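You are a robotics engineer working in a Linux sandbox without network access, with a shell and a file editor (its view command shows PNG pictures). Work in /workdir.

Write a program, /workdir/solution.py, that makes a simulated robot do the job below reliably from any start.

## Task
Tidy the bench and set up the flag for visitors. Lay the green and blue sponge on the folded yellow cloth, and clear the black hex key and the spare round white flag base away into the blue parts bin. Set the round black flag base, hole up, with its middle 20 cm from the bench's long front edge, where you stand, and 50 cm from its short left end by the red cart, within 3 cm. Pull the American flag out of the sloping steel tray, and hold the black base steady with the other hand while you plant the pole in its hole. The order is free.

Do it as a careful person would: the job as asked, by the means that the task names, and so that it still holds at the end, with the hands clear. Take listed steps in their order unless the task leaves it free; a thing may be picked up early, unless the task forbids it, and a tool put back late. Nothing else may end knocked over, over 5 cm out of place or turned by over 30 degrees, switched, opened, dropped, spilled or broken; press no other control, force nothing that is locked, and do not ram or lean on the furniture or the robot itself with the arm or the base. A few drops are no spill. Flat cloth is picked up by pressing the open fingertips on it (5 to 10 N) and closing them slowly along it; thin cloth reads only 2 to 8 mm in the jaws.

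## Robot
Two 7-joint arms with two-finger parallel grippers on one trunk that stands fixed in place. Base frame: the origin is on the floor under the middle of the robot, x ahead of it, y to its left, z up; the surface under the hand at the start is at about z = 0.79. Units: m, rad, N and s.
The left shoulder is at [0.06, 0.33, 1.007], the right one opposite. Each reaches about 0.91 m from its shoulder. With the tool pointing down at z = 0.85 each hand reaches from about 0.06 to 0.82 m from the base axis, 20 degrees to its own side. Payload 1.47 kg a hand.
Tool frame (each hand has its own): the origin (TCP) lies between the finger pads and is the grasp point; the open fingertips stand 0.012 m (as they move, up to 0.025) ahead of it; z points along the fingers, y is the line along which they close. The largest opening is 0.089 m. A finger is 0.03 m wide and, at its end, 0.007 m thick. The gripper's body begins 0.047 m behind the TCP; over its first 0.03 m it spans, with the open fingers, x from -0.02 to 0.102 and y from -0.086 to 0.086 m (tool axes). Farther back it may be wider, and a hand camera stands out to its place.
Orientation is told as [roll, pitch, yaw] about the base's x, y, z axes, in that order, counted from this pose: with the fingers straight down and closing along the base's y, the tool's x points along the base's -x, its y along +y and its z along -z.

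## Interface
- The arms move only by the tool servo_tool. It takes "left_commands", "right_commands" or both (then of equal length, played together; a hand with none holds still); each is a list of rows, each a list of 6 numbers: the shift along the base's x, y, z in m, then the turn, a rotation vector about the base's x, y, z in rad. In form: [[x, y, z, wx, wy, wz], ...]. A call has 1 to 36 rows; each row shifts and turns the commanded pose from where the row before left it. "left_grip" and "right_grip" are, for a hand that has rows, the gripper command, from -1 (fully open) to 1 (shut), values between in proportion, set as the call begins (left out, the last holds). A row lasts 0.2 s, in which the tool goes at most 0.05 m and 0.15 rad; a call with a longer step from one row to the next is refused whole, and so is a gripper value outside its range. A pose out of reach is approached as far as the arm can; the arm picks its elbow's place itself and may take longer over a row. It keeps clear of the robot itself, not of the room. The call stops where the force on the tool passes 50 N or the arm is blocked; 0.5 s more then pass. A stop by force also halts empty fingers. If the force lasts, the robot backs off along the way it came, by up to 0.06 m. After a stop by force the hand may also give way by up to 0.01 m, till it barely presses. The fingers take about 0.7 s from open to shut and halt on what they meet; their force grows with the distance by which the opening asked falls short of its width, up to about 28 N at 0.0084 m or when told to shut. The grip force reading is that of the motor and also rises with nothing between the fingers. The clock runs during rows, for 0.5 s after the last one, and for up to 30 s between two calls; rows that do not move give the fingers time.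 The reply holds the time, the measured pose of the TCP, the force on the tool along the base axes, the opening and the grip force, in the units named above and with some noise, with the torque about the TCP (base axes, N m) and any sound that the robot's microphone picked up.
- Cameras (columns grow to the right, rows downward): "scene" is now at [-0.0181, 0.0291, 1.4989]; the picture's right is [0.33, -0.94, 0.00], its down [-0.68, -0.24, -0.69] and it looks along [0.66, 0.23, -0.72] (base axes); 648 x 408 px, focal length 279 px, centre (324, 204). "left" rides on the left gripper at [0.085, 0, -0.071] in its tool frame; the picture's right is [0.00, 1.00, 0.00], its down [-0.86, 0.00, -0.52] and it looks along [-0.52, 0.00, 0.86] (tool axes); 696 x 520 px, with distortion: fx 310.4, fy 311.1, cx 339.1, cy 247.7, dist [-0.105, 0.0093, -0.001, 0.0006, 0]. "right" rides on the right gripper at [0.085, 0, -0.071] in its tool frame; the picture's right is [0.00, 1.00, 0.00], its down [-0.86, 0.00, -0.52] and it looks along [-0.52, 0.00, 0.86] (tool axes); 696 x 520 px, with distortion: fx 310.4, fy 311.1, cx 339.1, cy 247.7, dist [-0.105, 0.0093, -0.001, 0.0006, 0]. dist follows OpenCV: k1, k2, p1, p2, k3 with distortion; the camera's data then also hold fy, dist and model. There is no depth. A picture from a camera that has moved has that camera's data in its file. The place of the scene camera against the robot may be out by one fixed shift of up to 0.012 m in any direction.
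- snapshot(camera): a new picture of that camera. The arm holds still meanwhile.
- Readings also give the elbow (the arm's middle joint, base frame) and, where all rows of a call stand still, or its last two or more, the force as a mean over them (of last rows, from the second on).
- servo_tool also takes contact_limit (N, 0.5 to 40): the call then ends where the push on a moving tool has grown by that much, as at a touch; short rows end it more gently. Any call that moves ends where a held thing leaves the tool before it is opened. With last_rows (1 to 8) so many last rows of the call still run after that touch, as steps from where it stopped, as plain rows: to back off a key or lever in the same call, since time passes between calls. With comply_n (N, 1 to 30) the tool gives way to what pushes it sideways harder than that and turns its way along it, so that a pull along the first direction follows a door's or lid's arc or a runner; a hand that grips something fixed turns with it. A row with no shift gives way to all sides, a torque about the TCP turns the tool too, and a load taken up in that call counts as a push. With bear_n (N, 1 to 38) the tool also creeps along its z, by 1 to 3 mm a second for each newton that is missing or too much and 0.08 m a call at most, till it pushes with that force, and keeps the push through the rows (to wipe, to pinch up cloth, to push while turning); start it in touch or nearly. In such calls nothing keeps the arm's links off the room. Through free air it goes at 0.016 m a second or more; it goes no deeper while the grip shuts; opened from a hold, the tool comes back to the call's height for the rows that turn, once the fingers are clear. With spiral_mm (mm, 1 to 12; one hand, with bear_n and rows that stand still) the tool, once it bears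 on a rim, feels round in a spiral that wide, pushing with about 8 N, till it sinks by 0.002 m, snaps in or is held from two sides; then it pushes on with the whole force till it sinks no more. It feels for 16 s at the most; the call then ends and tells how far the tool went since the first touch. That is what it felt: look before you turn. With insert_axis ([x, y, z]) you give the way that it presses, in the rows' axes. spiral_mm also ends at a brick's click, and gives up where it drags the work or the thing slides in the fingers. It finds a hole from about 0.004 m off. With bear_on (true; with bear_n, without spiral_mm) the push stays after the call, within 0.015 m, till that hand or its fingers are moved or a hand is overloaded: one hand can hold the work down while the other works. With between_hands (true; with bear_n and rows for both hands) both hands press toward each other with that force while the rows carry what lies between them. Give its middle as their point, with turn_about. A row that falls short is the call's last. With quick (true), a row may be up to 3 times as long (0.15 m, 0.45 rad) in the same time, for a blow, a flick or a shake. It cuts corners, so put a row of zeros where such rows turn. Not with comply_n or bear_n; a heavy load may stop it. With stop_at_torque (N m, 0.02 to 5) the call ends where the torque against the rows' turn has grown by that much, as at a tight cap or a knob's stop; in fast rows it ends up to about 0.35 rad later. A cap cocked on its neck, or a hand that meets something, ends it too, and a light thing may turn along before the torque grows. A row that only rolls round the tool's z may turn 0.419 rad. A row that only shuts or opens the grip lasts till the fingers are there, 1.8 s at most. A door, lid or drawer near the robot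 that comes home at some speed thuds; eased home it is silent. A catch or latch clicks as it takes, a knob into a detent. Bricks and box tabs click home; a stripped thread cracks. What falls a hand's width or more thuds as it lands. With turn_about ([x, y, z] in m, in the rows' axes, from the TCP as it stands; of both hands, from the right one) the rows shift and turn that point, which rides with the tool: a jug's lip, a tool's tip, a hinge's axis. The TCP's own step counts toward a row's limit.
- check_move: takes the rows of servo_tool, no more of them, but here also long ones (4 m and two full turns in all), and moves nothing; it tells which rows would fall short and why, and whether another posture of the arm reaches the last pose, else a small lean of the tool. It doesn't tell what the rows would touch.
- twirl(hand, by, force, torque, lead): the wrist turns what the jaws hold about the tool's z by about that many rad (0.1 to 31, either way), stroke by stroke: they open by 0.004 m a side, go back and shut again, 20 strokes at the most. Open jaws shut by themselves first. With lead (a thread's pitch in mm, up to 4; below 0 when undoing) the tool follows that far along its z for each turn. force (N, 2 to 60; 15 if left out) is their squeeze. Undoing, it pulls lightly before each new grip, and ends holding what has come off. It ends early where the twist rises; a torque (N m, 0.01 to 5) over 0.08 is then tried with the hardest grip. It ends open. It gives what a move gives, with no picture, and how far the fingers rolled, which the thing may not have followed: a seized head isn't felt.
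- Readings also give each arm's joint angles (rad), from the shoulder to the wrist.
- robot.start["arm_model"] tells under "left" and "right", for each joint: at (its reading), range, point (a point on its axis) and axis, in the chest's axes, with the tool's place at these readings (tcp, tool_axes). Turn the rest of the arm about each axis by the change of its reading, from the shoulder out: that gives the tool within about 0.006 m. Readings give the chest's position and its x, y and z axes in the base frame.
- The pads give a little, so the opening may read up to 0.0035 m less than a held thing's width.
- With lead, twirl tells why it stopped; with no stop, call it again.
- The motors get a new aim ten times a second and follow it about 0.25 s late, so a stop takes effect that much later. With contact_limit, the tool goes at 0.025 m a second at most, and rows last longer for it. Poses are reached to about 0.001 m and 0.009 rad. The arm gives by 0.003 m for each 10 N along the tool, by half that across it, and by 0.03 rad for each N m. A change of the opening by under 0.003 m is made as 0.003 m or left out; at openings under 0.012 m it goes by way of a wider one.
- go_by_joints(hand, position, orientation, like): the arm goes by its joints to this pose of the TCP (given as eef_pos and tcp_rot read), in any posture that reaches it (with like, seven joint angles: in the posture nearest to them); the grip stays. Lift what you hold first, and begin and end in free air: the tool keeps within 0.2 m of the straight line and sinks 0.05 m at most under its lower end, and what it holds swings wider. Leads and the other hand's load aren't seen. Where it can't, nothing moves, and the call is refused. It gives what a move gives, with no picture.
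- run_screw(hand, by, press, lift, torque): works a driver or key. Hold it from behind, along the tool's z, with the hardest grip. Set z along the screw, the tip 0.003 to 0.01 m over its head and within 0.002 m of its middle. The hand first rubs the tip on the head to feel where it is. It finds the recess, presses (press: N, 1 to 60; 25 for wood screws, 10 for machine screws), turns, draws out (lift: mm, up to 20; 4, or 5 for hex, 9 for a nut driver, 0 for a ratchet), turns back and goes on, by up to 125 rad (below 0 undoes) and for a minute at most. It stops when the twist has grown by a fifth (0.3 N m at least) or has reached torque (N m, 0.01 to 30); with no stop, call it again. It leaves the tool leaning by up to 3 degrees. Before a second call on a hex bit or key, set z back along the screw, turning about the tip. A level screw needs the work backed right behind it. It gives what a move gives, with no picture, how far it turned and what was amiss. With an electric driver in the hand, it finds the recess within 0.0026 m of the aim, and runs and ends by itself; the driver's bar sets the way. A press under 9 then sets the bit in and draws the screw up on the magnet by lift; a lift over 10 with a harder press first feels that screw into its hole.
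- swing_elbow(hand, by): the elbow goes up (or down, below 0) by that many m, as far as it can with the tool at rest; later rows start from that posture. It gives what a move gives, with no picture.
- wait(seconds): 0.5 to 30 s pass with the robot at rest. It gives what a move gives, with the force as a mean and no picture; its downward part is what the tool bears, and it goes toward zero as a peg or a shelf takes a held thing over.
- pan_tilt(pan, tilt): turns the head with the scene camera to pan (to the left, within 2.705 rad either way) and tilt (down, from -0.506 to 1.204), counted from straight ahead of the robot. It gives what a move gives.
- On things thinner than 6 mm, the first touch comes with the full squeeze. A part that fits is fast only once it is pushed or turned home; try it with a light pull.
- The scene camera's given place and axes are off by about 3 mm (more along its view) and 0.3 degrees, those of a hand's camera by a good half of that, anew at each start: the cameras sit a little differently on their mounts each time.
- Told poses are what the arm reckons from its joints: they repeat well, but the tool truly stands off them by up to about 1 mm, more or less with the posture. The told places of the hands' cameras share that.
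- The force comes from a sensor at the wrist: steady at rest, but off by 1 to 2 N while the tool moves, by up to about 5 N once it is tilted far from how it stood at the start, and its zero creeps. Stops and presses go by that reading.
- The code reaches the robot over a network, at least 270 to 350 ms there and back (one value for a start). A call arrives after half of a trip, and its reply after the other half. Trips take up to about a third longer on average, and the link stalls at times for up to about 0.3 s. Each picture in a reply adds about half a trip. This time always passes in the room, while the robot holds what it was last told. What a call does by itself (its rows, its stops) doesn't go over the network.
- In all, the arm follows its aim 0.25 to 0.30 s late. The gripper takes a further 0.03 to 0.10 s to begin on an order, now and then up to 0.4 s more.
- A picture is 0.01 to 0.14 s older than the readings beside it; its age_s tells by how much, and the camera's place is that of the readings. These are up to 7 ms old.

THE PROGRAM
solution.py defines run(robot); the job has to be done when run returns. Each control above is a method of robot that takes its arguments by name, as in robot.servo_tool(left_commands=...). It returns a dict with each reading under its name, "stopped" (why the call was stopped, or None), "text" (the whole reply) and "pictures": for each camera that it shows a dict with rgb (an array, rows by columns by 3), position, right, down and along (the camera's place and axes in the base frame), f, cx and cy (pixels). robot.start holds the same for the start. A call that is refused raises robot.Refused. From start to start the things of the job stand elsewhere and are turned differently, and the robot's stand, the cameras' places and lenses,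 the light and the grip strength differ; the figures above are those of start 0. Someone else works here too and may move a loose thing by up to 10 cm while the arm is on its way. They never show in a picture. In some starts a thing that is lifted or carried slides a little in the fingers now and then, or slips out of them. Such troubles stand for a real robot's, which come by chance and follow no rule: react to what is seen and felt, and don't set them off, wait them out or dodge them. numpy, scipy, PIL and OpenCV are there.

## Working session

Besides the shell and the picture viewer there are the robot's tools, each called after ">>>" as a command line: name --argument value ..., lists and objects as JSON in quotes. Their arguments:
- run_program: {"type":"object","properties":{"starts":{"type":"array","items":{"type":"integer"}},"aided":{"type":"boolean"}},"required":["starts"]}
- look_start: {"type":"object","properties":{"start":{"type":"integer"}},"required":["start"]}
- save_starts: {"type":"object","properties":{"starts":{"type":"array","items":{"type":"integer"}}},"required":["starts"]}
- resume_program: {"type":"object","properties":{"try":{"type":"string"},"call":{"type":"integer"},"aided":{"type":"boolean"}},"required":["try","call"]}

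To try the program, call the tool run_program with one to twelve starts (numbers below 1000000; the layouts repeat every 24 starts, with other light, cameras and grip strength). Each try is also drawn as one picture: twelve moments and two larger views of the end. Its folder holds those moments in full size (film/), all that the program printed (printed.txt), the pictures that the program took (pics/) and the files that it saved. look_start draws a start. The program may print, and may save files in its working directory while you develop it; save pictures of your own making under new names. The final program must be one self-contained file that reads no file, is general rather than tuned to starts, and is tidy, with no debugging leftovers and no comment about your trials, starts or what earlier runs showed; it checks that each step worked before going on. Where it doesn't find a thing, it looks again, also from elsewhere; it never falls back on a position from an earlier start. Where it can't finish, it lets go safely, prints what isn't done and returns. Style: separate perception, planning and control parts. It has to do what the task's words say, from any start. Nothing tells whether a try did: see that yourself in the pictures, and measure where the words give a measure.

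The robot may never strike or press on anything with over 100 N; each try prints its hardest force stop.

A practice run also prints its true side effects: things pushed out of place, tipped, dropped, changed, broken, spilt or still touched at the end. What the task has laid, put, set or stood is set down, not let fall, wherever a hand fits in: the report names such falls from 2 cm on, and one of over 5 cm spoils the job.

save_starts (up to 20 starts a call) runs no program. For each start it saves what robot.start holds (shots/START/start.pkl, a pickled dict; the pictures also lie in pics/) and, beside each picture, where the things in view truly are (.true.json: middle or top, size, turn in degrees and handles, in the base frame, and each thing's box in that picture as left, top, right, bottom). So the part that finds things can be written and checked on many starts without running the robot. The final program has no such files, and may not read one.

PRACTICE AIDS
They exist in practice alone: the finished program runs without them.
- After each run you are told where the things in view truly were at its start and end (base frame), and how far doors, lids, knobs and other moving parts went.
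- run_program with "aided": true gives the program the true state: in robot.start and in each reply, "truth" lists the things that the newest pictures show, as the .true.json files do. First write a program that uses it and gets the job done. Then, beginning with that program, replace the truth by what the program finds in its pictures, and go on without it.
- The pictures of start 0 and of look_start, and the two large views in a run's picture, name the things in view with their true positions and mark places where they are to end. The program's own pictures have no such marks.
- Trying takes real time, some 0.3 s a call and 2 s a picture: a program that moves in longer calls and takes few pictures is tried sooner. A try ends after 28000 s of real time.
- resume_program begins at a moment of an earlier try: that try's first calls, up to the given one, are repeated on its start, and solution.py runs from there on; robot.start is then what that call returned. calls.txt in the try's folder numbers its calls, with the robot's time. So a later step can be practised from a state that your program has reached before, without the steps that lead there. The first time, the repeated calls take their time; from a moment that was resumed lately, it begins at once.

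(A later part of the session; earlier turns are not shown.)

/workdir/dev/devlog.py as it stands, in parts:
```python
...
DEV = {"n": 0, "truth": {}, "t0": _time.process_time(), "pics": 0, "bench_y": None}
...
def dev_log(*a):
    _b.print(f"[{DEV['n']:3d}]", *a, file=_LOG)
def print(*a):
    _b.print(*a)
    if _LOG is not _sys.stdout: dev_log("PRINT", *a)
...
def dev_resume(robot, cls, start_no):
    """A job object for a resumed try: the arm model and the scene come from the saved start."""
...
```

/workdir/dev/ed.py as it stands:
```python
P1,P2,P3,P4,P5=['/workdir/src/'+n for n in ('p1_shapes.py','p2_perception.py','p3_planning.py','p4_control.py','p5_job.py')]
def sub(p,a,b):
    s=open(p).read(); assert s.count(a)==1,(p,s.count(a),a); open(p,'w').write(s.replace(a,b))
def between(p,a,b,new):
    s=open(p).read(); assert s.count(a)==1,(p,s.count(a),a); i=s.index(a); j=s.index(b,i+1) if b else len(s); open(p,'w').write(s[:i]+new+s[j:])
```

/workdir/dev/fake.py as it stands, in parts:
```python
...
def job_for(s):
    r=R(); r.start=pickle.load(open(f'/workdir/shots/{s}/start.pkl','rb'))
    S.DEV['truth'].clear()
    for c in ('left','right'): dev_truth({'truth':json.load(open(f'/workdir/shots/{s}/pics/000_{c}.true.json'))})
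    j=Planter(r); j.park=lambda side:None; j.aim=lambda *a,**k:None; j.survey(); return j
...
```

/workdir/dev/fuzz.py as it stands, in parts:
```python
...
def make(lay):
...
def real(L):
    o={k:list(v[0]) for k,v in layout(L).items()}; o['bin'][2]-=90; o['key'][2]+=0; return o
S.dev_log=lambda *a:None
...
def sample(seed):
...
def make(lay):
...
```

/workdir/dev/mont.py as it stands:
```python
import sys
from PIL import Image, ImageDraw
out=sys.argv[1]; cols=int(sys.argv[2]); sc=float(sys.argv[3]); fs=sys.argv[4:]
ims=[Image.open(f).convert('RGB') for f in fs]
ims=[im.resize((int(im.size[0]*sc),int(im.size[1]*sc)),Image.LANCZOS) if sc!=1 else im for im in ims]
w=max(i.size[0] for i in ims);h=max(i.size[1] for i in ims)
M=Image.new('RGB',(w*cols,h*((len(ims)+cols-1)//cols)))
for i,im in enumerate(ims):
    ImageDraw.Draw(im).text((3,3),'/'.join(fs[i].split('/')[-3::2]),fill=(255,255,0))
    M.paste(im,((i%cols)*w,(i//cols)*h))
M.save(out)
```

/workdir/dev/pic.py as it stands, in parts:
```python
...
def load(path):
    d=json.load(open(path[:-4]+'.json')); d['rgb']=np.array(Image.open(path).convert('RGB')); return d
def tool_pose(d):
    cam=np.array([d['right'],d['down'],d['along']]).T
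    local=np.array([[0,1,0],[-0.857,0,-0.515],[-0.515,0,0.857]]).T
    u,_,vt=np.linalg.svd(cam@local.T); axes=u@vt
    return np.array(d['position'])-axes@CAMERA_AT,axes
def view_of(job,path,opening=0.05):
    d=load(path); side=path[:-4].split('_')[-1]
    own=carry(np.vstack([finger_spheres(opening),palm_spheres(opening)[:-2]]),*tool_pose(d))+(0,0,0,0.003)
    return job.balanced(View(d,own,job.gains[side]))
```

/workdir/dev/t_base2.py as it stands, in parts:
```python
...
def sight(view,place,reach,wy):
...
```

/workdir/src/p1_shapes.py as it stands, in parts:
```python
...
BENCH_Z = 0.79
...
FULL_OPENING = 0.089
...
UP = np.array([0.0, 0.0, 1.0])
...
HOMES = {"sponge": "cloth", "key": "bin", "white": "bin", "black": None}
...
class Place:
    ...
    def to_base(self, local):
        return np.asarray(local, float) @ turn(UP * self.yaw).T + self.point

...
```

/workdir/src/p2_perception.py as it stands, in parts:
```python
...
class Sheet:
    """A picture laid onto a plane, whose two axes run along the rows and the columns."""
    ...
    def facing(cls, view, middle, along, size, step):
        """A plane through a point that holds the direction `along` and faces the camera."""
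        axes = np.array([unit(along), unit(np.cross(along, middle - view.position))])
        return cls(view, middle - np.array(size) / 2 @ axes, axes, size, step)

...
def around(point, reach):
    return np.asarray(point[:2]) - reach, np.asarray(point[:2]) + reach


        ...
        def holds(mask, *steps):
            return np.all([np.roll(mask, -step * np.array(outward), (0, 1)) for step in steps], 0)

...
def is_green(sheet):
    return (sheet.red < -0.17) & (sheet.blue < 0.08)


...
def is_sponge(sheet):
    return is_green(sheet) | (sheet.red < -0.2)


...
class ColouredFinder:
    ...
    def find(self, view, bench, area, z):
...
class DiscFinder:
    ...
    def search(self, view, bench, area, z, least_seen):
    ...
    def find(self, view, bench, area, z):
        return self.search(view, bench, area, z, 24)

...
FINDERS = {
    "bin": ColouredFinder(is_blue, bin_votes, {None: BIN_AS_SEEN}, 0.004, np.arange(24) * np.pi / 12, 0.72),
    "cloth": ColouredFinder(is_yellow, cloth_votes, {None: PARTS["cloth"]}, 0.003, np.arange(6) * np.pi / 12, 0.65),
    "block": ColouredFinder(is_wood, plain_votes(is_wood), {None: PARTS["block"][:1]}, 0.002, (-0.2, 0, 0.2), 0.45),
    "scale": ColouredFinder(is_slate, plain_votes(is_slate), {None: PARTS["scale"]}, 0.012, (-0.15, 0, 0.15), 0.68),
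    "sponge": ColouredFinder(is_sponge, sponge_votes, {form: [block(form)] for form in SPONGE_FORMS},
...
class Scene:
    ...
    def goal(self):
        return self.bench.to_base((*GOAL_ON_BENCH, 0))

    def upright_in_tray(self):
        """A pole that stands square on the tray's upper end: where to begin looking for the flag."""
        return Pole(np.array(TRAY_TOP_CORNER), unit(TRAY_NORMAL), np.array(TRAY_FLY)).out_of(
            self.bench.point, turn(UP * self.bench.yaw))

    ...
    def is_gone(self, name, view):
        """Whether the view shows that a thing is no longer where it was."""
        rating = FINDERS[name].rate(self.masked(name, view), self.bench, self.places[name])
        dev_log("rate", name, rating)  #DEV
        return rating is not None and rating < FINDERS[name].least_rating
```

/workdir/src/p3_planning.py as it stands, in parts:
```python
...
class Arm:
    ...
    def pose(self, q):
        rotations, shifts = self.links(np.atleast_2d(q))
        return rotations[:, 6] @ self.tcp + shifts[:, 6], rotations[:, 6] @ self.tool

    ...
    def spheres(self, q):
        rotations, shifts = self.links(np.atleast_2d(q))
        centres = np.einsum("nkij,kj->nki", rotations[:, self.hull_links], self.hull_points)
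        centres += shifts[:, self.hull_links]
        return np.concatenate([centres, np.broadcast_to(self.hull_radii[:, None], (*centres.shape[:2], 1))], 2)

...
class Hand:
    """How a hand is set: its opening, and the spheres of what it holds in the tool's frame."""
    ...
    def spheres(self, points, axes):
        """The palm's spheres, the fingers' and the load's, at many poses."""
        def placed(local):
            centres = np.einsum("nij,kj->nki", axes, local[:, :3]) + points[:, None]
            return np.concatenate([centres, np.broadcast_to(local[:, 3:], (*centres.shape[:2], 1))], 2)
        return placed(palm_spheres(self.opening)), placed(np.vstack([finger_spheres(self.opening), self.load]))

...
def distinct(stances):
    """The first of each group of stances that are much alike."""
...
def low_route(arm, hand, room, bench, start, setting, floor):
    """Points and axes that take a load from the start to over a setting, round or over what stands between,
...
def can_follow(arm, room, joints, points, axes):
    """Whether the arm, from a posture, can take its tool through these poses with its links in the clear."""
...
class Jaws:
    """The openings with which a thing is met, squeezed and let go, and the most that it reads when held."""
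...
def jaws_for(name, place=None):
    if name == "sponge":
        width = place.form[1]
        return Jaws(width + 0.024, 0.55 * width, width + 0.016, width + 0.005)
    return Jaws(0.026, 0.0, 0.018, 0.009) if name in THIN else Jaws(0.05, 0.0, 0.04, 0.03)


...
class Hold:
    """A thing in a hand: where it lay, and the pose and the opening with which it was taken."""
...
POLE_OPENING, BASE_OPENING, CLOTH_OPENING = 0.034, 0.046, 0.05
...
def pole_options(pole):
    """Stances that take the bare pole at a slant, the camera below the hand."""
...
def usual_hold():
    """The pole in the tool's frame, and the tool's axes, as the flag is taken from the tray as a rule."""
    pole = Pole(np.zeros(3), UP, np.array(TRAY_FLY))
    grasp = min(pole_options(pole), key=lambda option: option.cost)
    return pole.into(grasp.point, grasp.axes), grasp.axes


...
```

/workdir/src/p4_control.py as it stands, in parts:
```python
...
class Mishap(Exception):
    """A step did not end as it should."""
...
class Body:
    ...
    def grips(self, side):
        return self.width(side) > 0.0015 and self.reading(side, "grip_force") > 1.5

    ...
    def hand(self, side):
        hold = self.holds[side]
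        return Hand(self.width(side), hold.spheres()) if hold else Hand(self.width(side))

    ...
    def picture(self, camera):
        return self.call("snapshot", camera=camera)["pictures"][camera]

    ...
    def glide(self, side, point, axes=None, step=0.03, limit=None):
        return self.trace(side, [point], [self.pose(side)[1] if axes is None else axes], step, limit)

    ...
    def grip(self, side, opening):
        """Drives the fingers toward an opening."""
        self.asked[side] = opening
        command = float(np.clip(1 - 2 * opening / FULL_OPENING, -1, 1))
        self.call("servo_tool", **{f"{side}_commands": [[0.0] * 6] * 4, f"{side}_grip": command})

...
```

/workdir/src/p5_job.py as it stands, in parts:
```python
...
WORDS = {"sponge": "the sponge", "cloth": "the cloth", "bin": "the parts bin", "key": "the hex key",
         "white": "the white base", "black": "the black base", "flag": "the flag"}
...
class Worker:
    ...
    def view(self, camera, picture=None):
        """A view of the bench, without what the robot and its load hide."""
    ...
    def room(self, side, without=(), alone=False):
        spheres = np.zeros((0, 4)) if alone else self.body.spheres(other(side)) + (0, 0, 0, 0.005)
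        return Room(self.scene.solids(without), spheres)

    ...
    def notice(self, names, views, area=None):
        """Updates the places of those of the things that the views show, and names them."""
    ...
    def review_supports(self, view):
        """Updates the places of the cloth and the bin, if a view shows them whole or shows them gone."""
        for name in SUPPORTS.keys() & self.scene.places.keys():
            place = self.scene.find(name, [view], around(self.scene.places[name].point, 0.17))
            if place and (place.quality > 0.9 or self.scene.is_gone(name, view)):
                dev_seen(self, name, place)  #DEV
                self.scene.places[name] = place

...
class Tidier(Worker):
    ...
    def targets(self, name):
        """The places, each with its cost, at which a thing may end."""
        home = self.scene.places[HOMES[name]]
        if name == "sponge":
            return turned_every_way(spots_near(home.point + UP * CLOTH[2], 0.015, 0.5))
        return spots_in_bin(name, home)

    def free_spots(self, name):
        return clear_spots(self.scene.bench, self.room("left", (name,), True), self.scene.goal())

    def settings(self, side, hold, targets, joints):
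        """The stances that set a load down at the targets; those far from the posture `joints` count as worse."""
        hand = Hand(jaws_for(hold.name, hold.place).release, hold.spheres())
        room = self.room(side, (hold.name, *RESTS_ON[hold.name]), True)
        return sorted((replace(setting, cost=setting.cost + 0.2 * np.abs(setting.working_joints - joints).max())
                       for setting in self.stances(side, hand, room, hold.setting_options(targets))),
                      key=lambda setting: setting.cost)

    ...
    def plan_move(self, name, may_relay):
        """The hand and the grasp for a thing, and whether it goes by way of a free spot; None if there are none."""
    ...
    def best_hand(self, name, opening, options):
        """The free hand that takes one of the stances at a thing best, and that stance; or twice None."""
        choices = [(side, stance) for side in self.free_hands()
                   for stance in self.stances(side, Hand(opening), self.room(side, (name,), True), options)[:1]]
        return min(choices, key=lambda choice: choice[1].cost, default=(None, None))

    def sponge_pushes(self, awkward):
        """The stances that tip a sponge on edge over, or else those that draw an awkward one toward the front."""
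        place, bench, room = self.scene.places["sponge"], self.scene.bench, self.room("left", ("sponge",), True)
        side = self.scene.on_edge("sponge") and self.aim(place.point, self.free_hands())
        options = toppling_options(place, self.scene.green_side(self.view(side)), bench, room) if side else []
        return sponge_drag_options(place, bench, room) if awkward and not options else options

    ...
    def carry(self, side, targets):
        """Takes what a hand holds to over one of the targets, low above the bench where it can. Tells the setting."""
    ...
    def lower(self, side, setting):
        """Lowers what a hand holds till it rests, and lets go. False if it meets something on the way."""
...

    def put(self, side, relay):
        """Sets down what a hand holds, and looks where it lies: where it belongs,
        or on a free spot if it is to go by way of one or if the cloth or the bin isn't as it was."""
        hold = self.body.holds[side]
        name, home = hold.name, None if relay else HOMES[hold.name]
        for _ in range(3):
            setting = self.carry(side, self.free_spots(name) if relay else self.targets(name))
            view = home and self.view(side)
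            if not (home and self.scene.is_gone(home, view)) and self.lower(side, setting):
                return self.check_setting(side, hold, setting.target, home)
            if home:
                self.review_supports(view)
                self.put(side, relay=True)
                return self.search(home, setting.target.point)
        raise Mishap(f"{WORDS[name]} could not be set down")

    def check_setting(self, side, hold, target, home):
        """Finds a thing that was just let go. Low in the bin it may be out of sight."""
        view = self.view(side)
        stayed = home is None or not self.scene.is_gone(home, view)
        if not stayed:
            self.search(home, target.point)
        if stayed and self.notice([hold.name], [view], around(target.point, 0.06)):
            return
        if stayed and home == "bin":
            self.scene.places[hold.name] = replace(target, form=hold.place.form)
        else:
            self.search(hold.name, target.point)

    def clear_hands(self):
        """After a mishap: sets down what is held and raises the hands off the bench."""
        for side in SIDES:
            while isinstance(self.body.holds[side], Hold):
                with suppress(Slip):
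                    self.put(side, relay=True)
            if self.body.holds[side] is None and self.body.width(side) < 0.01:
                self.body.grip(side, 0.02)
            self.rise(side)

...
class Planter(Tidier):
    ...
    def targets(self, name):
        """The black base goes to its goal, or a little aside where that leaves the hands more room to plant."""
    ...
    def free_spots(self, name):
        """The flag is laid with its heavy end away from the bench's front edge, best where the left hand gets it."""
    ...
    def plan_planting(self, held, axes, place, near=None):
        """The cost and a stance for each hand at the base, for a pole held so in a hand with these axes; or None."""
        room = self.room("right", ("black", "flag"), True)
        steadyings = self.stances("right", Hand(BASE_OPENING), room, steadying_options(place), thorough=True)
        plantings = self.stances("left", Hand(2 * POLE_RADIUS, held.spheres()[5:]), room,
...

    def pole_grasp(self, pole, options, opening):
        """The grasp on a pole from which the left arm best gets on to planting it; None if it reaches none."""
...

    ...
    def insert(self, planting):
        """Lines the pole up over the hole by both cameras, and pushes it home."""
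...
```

```bash
cd /workdir; P=runs/072_start19/pics; python3 dev/mont.py /tmp/m.png 3 0.7 $P/013_right.png $P/027_right.png $P/036_right.png $P/041_left.png $P/045_right.png $P/053_right.png; sed -n 8,27p runs/072_start19/calls.txt | tr '\n' ';'
```

```text
8 29.7 s servo_tool;9 30.1 s snapshot;10 32.6 s servo_tool;11 34.3 s servo_tool;12 38.8 s servo_tool;13 41.7 s servo_tool;14 44.6 s servo_tool;15 47.5 s servo_tool;16 50.3 s servo_tool;17 53.3 s servo_tool;18 55.5 s servo_tool;19 55.9 s snapshot;20 57.3 s servo_tool;21 58.4 s servo_tool;22 62.2 s servo_tool;23 64.3 s servo_tool;24 66.0 s servo_tool;25 67.6 s servo_tool;26 67.9 s snapshot;27 71.2 s go_by_joints;
```

View /tmp/m.png

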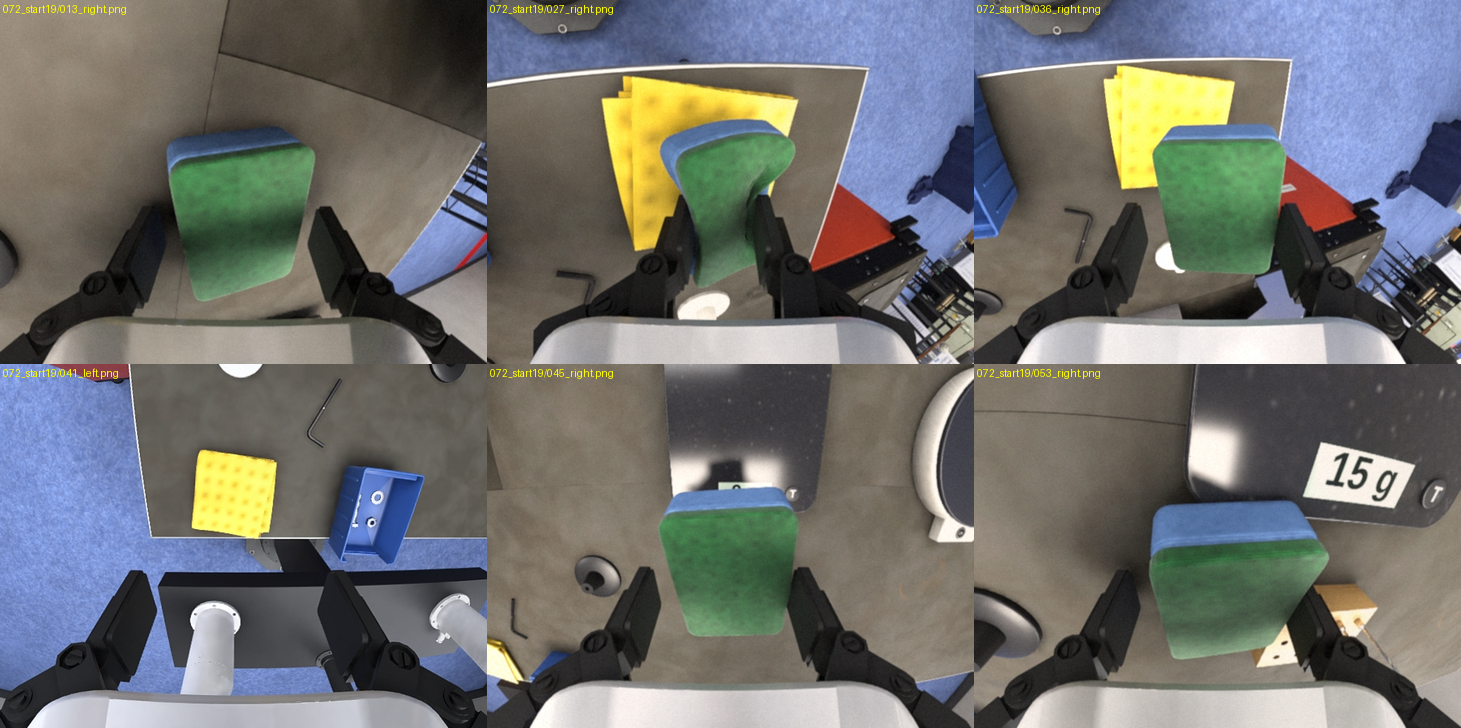

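```bash
cd /workdir; cat dev/exp17.py; cat dev/build.py; cat dev/pic.py | head -40; ls shots | grep -x 19
```

```text
def run(robot):
    """Practice: go on with the sponge from a resumed state."""
    job = dev_resume(robot, Job, 9); sc = job.scene
    for n in ("key", "white", "sponge"): sc.places.pop(n, None)
    sc.places["black"] = Place(sc.goal())
    job.undone = {"sponge": "no"}; job.notice(["sponge"], [job.view("left")])
    job.attempt(("sponge",)); job.make_safe(); print(job.undone, sc.places.get("sponge"))
import sys,glob,re
final='final' in sys.argv
parts=[open(f).read().rstrip('\n')+'\n' for f in sorted(glob.glob('/workdir/src/p*.py'))]
if final:
    s='\n\n'.join(parts); s=''.join(l for l in s.splitlines(True) if not l.rstrip().endswith('#DEV'))
else:
    s='\n\n'.join(parts[:1]+[open('/workdir/dev/devlog.py').read()]+parts[1:])
    for a in sys.argv[1:]:
        if a.endswith('.py'): s+='\n\n'+open(a).read()
compile(s,'solution.py','exec'); open('/workdir/solution.py','w').write(s); print(len(s.splitlines()),'lines')
# views from a run's saved pictures, with the hand's pose taken from the camera's
import sys,json,pickle,glob
sys.path.insert(0,'/workdir'); sys.path.insert(0,'/workdir/dev')
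import numpy as np
from PIL import Image
import solution as S; from solution import *
from fake import job_for
def load(path):
    d=json.load(open(path[:-4]+'.json')); d['rgb']=np.array(Image.open(path).convert('RGB')); return d
def tool_pose(d):
    cam=np.array([d['right'],d['down'],d['along']]).T
    local=np.array([[0,1,0],[-0.857,0,-0.515],[-0.515,0,0.857]]).T
    u,_,vt=np.linalg.svd(cam@local.T); axes=u@vt
    return np.array(d['position'])-axes@CAMERA_AT,axes
def view_of(job,path,opening=0.05):
    d=load(path); side=path[:-4].split('_')[-1]
    own=carry(np.vstack([finger_spheres(opening),palm_spheres(opening)[:-2]]),*tool_pose(d))+(0,0,0,0.003)
    return job.balanced(View(d,own,job.gains[side]))
19
```

```bash
cd /workdir; cat > /tmp/t.py <<'E'
import sys; sys.path.insert(0,'/workdir/dev')
from pic import *
S.dev_log=lambda *a:None
j=job_for(19)
for f in ('036_right','045_right','049_right','053_right','076_right'):
    p=f'/workdir/runs/072_start19/pics/{f}.png'; v=view_of(j,p,0.076); pt,ax=tool_pose(load(p))
    pl=FINDERS['sponge'].find(v,j.scene.bench,around(pt,0.06),pt[2]-0.025)
    print(f,pt,ax[:,2].round(2),pl)
    sheet=Sheet.facing(v,pt+ax@(0.01,0,0.005),ax[:,1],(0.03,0.03),0.002)
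    print('   share',is_sponge(sheet).mean(),is_green(sheet).mean())
E
python3 /tmp/t.py
```

```text
036_right [0.3861 0.2707 0.9654] [-0.01  0.32 -0.95] Place(point=array([0.3797, 0.2826, 0.9404]), yaw=np.float64(3.187429942660658), quality=np.float64(0.8106339468302658), form=(0.089, 0.06, 0.032))
   share 1.0 1.0
045_right [ 0.7178 -0.2486  0.9706] [ 0.14 -0.   -0.99] Place(point=array([ 0.7281, -0.2605,  0.9456]), yaw=np.float64(0.46143606466916354), quality=np.float64(0.7323332017370706), form=(0.089, 0.06, 0.032))
   share 1.0 1.0
049_right [ 0.6728 -0.2074  0.9297] [ 0.02 -0.15 -0.99] Place(point=array([ 0.6806, -0.2177,  0.9047]), yaw=np.float64(0.16363667687001418), quality=np.float64(0.7800829875518672), form=(0.089, 0.06, 0.032))
   share 1.0 1.0
053_right [ 0.6725 -0.2064  0.821 ] [ 0.02 -0.15 -0.99] Place(point=array([ 0.6757, -0.2143,  0.796 ]), yaw=np.float64(0.12763667687001418), quality=np.float64(0.8792650918635171), form=(0.089, 0.06, 0.032))
   share 1.0 1.0
076_right [0.3799 0.2887 0.9606] [ 0.1   0.12 -0.99] None
   share 0.0 0.0
```

```bash
cd /workdir; cat > dev/exp18.py <<'E'
def run(robot):
    """Practice: the sponge that came up with the open hand."""
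    job = dev_resume(robot, Job, 19); sc = job.scene; body = job.body; side = "right"
    def clings():
        point = body.pose(side)[0]
        pl = FINDERS["sponge"].find(job.view(side), sc.bench, around(point, 0.06), point[2] - 0.025)
        print("clings", pl); return pl and pl.quality > 0.55
    top = body.pose(side)[0]
    for k in range(3):
        if not clings(): break
        body.glide(side, top - UP * 0.095, step=0.004, limit=4)
        body.glide(side, top - UP * 0.126, step=0.0015, limit=2.5)
        body.grip(side, 0.05)
        body.picture(side)
        body.grip(side, FULL_OPENING)
        body.picture(side)
        body.glide(side, top, step=0.01)
E
python3 dev/build.py dev/exp18.py
```

```text
2869 lines
```

>>> resume_program --try "072_start19" --call 25

```text
start 19: the program ran to its end; ended at 96 s after 10 calls; force stops 0; side effects: none; picture: runs/077_start19/film.png
truly, at the start (base frame, m): sponge middle [0.777, -0.02, 0.806]; folded cleaning cloth middle [0.386, 0.281, 0.8], turned -8.0 degrees; flag desk stand middle [0.618, -0.057, 0.806], turned 131.0 degrees; demo bench top [0.69, -0.26, 0.79], turned -90.0 degrees; small american flag middle [0.778, 0.182, 1.081], turned 124.0 degrees; black stand's hole top [0.618, -0.057, 0.797], turned 131.0 degrees; flag desk stand middle [0.598, 0.272, 0.806], turned -23.0 degrees; parts bin middle [0.365, 0.054, 0.822], turned -94.0 degrees; hex key middle [0.516, 0.133, 0.792], turned 151.0 degrees
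truly, at the end (base frame, m): sponge middle [0.383, 0.279, 0.826]; folded cleaning cloth middle [0.384, 0.269, 0.8], turned -7.0 degrees; flag desk stand middle [0.618, -0.057, 0.806], turned 131.0 degrees; demo bench top [0.69, -0.26, 0.79], turned -90.0 degrees; small american flag middle [0.778, 0.182, 1.081], turned 124.0 degrees; black stand's hole top [0.618, -0.057, 0.797], turned 131.0 degrees; flag desk stand middle [0.598, 0.272, 0.806], turned -23.0 degrees; parts bin middle [0.365, 0.054, 0.822], turned -94.0 degrees; hex key middle [0.516, 0.133, 0.792], turned 151.0 degrees; bolt middle [0.366, 0.069, 0.803], turned -4.0 degrees; nut middle [0.344, 0.033, 0.798], turned -4.0 degrees; washer middle [0.388, 0.03, 0.795], turned -4.0 degrees; flag cloth middle [0.797, 0.241, 1.105], its own corners [[0.775, 0.189, 1.092], [0.807, 0.279, 1.024], [0.879, 0.246, 1.088], [0.776, 0.214, 1.189]], 35% lying open
truly, parts that move: kitchen scale tare button slides from 0 (shut) to 2 (open) mm: -0 at the start, -0 to -0 on the way, -0 at the end; button slides from 0 (shut) to 2 (open) mm: -0 at the start, -0 to -0 on the way, -0 at the end; turntable plate turns from 0 (shut) to 360 (open) degrees: 0 at the start, 0 to 0 on the way, 0 at the end
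clings Place(point=array([0.38  , 0.2831, 0.9403]), yaw=np.float64(0.07963667687001418), quality=np.float64(0.8040816326530612), form=(0.089, 0.06, 0.032))
clings None
```

```bash
cd /workdir; cat runs/077_start19/log.txt | tail -12 | cut -c1-200; python3 dev/mont.py /tmp/m.png 4 0.55 $(ls runs/077_start19/pics/*right.png | tail -4)
```

```text
[  1]    wait r {'seconds': 0.5} p [0.3867 0.2721 0.9653] w 0.0756 gf 0.0 F [-0.3  0.4  0.3] t 74.9 cpu 6  
[  2]    snap right
[  2] PRINT clings Place(point=array([0.38  , 0.2831, 0.9403]), yaw=np.float64(0.07963667687001418), quality=np.float64(0.8040816326530612), form=(0.089, 0.06, 0.032))
[  3]    servo r {'contact_limit': 4} p [0.3871 0.2713 0.8687] w 0.0756 gf 0.1 F [-0.6  0.3  0.5] t 81.4 cpu 6  
[  4]    servo r {'contact_limit': 2.5} p [0.3865 0.2721 0.8405] w 0.0761 gf 0.6 F [-0.2  0.7  1.8] t 86.6 cpu 6 STOP stopped in row 20 (right hand): the force on the tool changed by as much as was as
[  5]    servo r {'right_grip': -0.12} p [0.3871 0.2718 0.8426] w 0.0516 gf 5.4 F [-0.5  0.8  2.8] t 88.7 cpu 6  
[  6]    snap right
[  7]    servo r {'right_grip': -1.0} p [0.3863 0.2718 0.8411] w 0.0888 gf 0.1 F [-0.3  0.2  0.4] t 91.4 cpu 6  
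[  8]    snap right
[  9]    servo r  p [0.3866 0.2715 0.9657] w 0.0888 gf 0.0 F [-0.5  0.2  0.1] t 95.5 cpu 6  
[ 10]    snap right
[ 10] PRINT clings None
```

View /tmp/m.png

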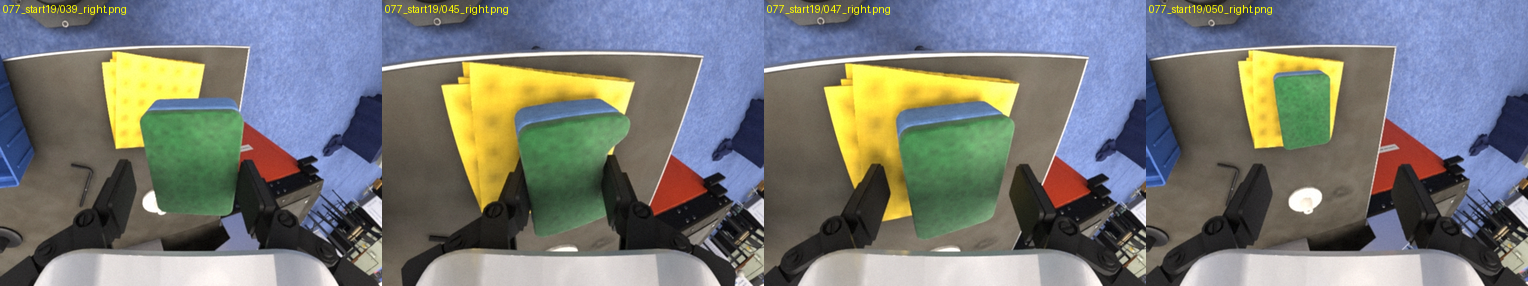

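```bash
cd /workdir; python3 - <<'E'
import sys; sys.path.insert(0,'dev')
from ed import *
between(P5,"    def put(self, side, relay):","    def clear_hands(self):",'''    def hold_again(self, side, hold, view):
        """Grips the sponge again if it has come up with the open hand, its foam caught on a finger."""
        point = self.body.pose(side)[0]
        place = hold.name == "sponge" and FINDERS["sponge"].find(
            view, self.scene.bench, around(point, 0.06), (point - hold.point + hold.place.point)[2])
        dev_log("hanging", place and round(place.quality, 2))  #DEV
        if place and place.quality > 0.55:
            self.body.grip(side, 0.8 * hold.place.form[1])
            self.body.holds[side] = hold if self.body.grips(side) else None
        return self.body.holds[side] is not None

    def put(self, side, relay):
        """Sets down what a hand holds, and looks where it lies: where it belongs,
        or on a free spot if it is to go by way of one or if the cloth or the bin isn't as it was."""
        hold = self.body.holds[side]
        name, home = hold.name, None if relay else HOMES[hold.name]
        for _ in range(4):
            setting = self.carry(side, self.free_spots(name) if relay else self.targets(name))
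            view = home and self.view(side)
            if not (home and self.scene.is_gone(home, view)) and self.lower(side, setting):
                view = self.view(side)
                if not self.hold_again(side, hold, view):
                    return self.check_setting(view, hold, setting.target, home)
            elif home:
                self.review_supports(view)
                self.put(side, relay=True)
                return self.search(home, setting.target.point)
        raise Mishap(f"{WORDS[name]} could not be set down")

    def check_setting(self, view, hold, target, home):
        """Finds a thing that was just let go. Low in the bin it may be out of sight."""
        stayed = home is None or not self.scene.is_gone(home, view)
        if not stayed:
            self.search(home, target.point)
        if stayed and self.notice([hold.name], [view], around(target.point, 0.06)):
            return
        if stayed and home == "bin":
            self.scene.places[hold.name] = replace(target, form=hold.place.form)
        else:
            self.search(hold.name, target.point)

''')
sub(P5,'''    def check_setting(self, side, hold, target, home):
        if hold.name != "flag":
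            super().check_setting(side, hold, target, home)''','''    def check_setting(self, view, hold, target, home):
        if hold.name != "flag":
            super().check_setting(view, hold, target, home)''')
sub(P3,"Jaws(width + 0.024, 0.55 * width, width + 0.016, width + 0.005)","Jaws(width + 0.024, 0.55 * width, width + 0.024, width + 0.005)")
E
python3 dev/build.py
cat > dev/f_moves.py <<'E'
import sys; sys.path.insert(0,'/workdir/dev')
from fuzz import *
def one(name,lay):
    j=make(lay); out=[]; t=time.time(); todo=list(HOMES)
    for n in ("sponge","key","black","key","white","sponge","key","black"):
      for hop in range(3):
        if n not in todo: break
        plan=j.plan_move(n,hop<2)
        if not plan:
            if n=='sponge':
                side,st=j.best_hand('sponge',0.0,j.sponge_pushes(True))
                if side: out.append('sponge:drag'); j.scene.places[n]=replace(j.scene.places[n],point=j.scene.places[n].point+st.target); continue
            out.append(f'{n}:NOPLAN'); break
        side,g,relay=plan; pl=j.scene.places.pop(n); hold=Hold(n,pl,g.point,g.axes); arm=j.body.arms[side]
        sts=j.settings(side,hold,j.free_spots(n) if relay else j.targets(n),g.working_joints); room=j.room(side); res='HIGH'; st=sts[0]
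        for k,c in enumerate(distinct(sts)[:6]):
            r=c.cost<sts[0].cost+1.5 and low_route(arm,Hand(jaws_for(n,pl).squeeze+0.005,hold.spheres()),room,j.scene.bench,(g.point+g.back*0.012/g.back[2],g.axes),c,g.point[2]-pl.point[2]+BENCH_Z)
            if r and can_follow(arm,j.room(side,('trunk',)),g.working_joints,*r): res=''; st=c; break
        out.append(f"{n}:{side[0]}{'-RELAY'*relay} {g.cost:.1f}+{st.cost:.1f}"+(f" z{(st.target.point[2]-BENCH_Z)*1e3:.0f}" if n=='key' else '')+(f" off{np.linalg.norm(st.target.point-j.scene.goal())*1e3:.0f}" if n=='black' else '')+res)
        j.scene.places[n]=replace(pl,point=st.target.point,yaw=st.target.yaw)
        if not relay: todo.remove(n)
    p=j.plan_planting(*usual_hold(),j.scene.places['black'])
    pole=replace(j.scene.upright_in_tray(),tip=j.scene.bench.to_base((0.47,-0.285,0.157)))
    g=j.pole_grasp(pole,pole_options(pole),POLE_OPENING)
    print(name,np.round(lay['bench'][:2],2),'UNDONE '+str(todo) if todo else '',' | '.join(out),'| plant',p and round(p[0],1),'pole',g and round(g.cost,1),f'{time.time()-t:.0f}s',flush=True)
for n in sys.argv[1:]: one(n,real(int(n[1:])) if n[0]=='L' else sample(int(n)))
E
sed -i "s/o\['key'\]\[2\]+=0; return o/a=np.radians(o['key'][2]-90); o['key'][0]+=.0155*np.cos(a); o['key'][1]+=.0155*np.sin(a); return o/" dev/fuzz.py
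(timeout 560 python3 dev/f_moves.py $(for i in $(seq 0 11); do echo L$i; done) > /tmp/fm_a.txt 2>&1 &) ; timeout 560 python3 dev/f_moves.py $(for i in $(seq 12 23); do echo L$i; done) > /tmp/fm_b.txt 2>&1; sleep 10; cat /tmp/fm_a.txt /tmp/fm_b.txt
```

```text
2862 lines
L0 [0.31 0.53]  sponge:l 1.0+0.2 | key:l 0.1+2.7 z17 | black:l 0.3+0.3 off0 | white:l 0.1+0.9 | plant 0.4 pole 0.7 45s
L1 [0.31 0.43]  sponge:l 0.8+0.3 | key:l 0.0+2.6 z17 | black:r 0.0+0.1 off14 | white:l 0.3+1.1 | plant 0.8 pole 0.8 44s
L2 [0.21 0.73]  sponge:l 1.3+0.3 | key:l 0.1+2.8 z17 | black:l 0.0+0.1 off0 | white:l 0.3+1.2 | plant 0.7 pole 0.7 39s
L3 [0.31 0.43]  sponge:l 1.1+0.3 | key:l 0.0+2.6 z17 | black:r 0.0+0.1 off14 | white:l 0.3+1.0 | plant 0.8 pole 0.8 56s
L4 [0.36 0.68]  sponge:l 0.5+0.3 | key:l 0.1+2.6 z17 | black:l 0.0+0.1 off0 | white:l 0.0+1.0 | plant 0.3 pole 1.1 49s
L5 [0.26 0.68]  sponge:l 0.6+0.4 | key:l 0.0+2.6 z17 | black:l 0.0+0.1 off0 | white:l 0.0+1.0 | plant 0.4 pole 1.1 46s
L6 [0.31 0.53]  sponge:l 0.0+0.2 | key:l 0.3+2.6 z17 | black:l 0.0+0.2 off0 | white:l 0.3+1.0 | plant 0.3 pole 0.9 47s
L7 [0.31 0.53]  sponge:l 0.4+0.2 | key:l 0.1+2.7 z17 | black:r 0.3+0.3 off0 | white:l 0.4+1.1 | plant 0.5 pole 0.9 50s
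L8 [0.31 0.43]  sponge:r 0.9+0.2 | key:l 1.3+3.7 z17 | black:r 0.0+0.1 off0 | white:l 0.3+1.0 | plant 1.1 pole 0.8 44s
L9 [0.26 0.48]  sponge:r 1.7+0.3 | key:l 0.1+2.7 z17 | black:r 0.0+0.1 off14 | white:l 0.3+1.0 | plant 0.3 pole 0.8 62s
L10 [0.41 0.43]  sponge:l 1.6+0.3 | key:l 0.1+2.7 z17 | black:r 0.3+0.3 off0 | white:l 0.4+1.0 | plant 2.1 pole 0.8 49s
L12 [0.21 0.73]  sponge:l 0.1+0.5 | key:l 0.3+4.2 z24HIGH | black:l 0.0+0.1 off0 | white:l-RELAY 0.0+0.6 | white:r 0.3+2.8 | plant 0.6 pole 0.7 69s
L13 [0.21 0.53]  sponge:l 0.4+0.3 | key:l-RELAY 1.5+0.2 z0 | key:l 0.1+2.6 z17 | black:l 0.0+0.3 off0 | white:l 0.3+1.1 | plant 0.3 pole 0.7 56s
L14 [0.16 0.58]  sponge:l 0.7+0.3 | key:l 0.5+3.0 z17 | black:l 0.1+0.1 off0 | white:l 0.0+1.2 | plant 1.8 pole 0.6 55s
L15 [0.21 0.43]  sponge:l 0.1+0.4 | key:r 0.1+2.6 z17 | black:r 0.0+0.1 off14 | white:l 0.0+1.0 | plant 1.5 pole 1.2 57s
L16 [0.26 0.48]  sponge:r 1.3+0.2 | key:l 0.0+2.8 z17 | black:l 0.0+0.2 off14 | white:l 0.3+1.3 | plant 0.4 pole 0.8 56s
L17 [0.31 0.33]  sponge:r 0.5+0.2 | key:r 0.2+2.8 z17 | black:r 0.0+0.1 off0 | white:r 0.5+1.1 | plant 0.7 pole 0.9 53s
L18 [0.26 0.58]  sponge:l 0.5+0.1 | key:l 0.1+2.6 z17 | black:l 0.0+0.1 off0 | white:l 0.0+1.0 | plant 1.8 pole 0.8 45s
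L19 [0.31 0.43]  sponge:r 0.9+0.3 | key:l 0.0+2.5 z17 | black:r 0.0+0.1 off0 | white:l 0.0+1.0 | plant 0.4 pole 0.6 57s
L20 [0.36 0.38]  sponge:l 0.0+0.1 | key:r 0.0+2.6 z17 | black:r 0.1+0.2 off0 | white:l 0.1+1.0 | plant 1.8 pole 0.7 55s
L21 [0.36 0.38]  sponge:r 0.4+0.2 | key:r 0.1+2.7 z17 | black:r 0.0+0.1 off0 | white:l 0.0+1.0 | plant 1.7 pole 0.7 49s
```

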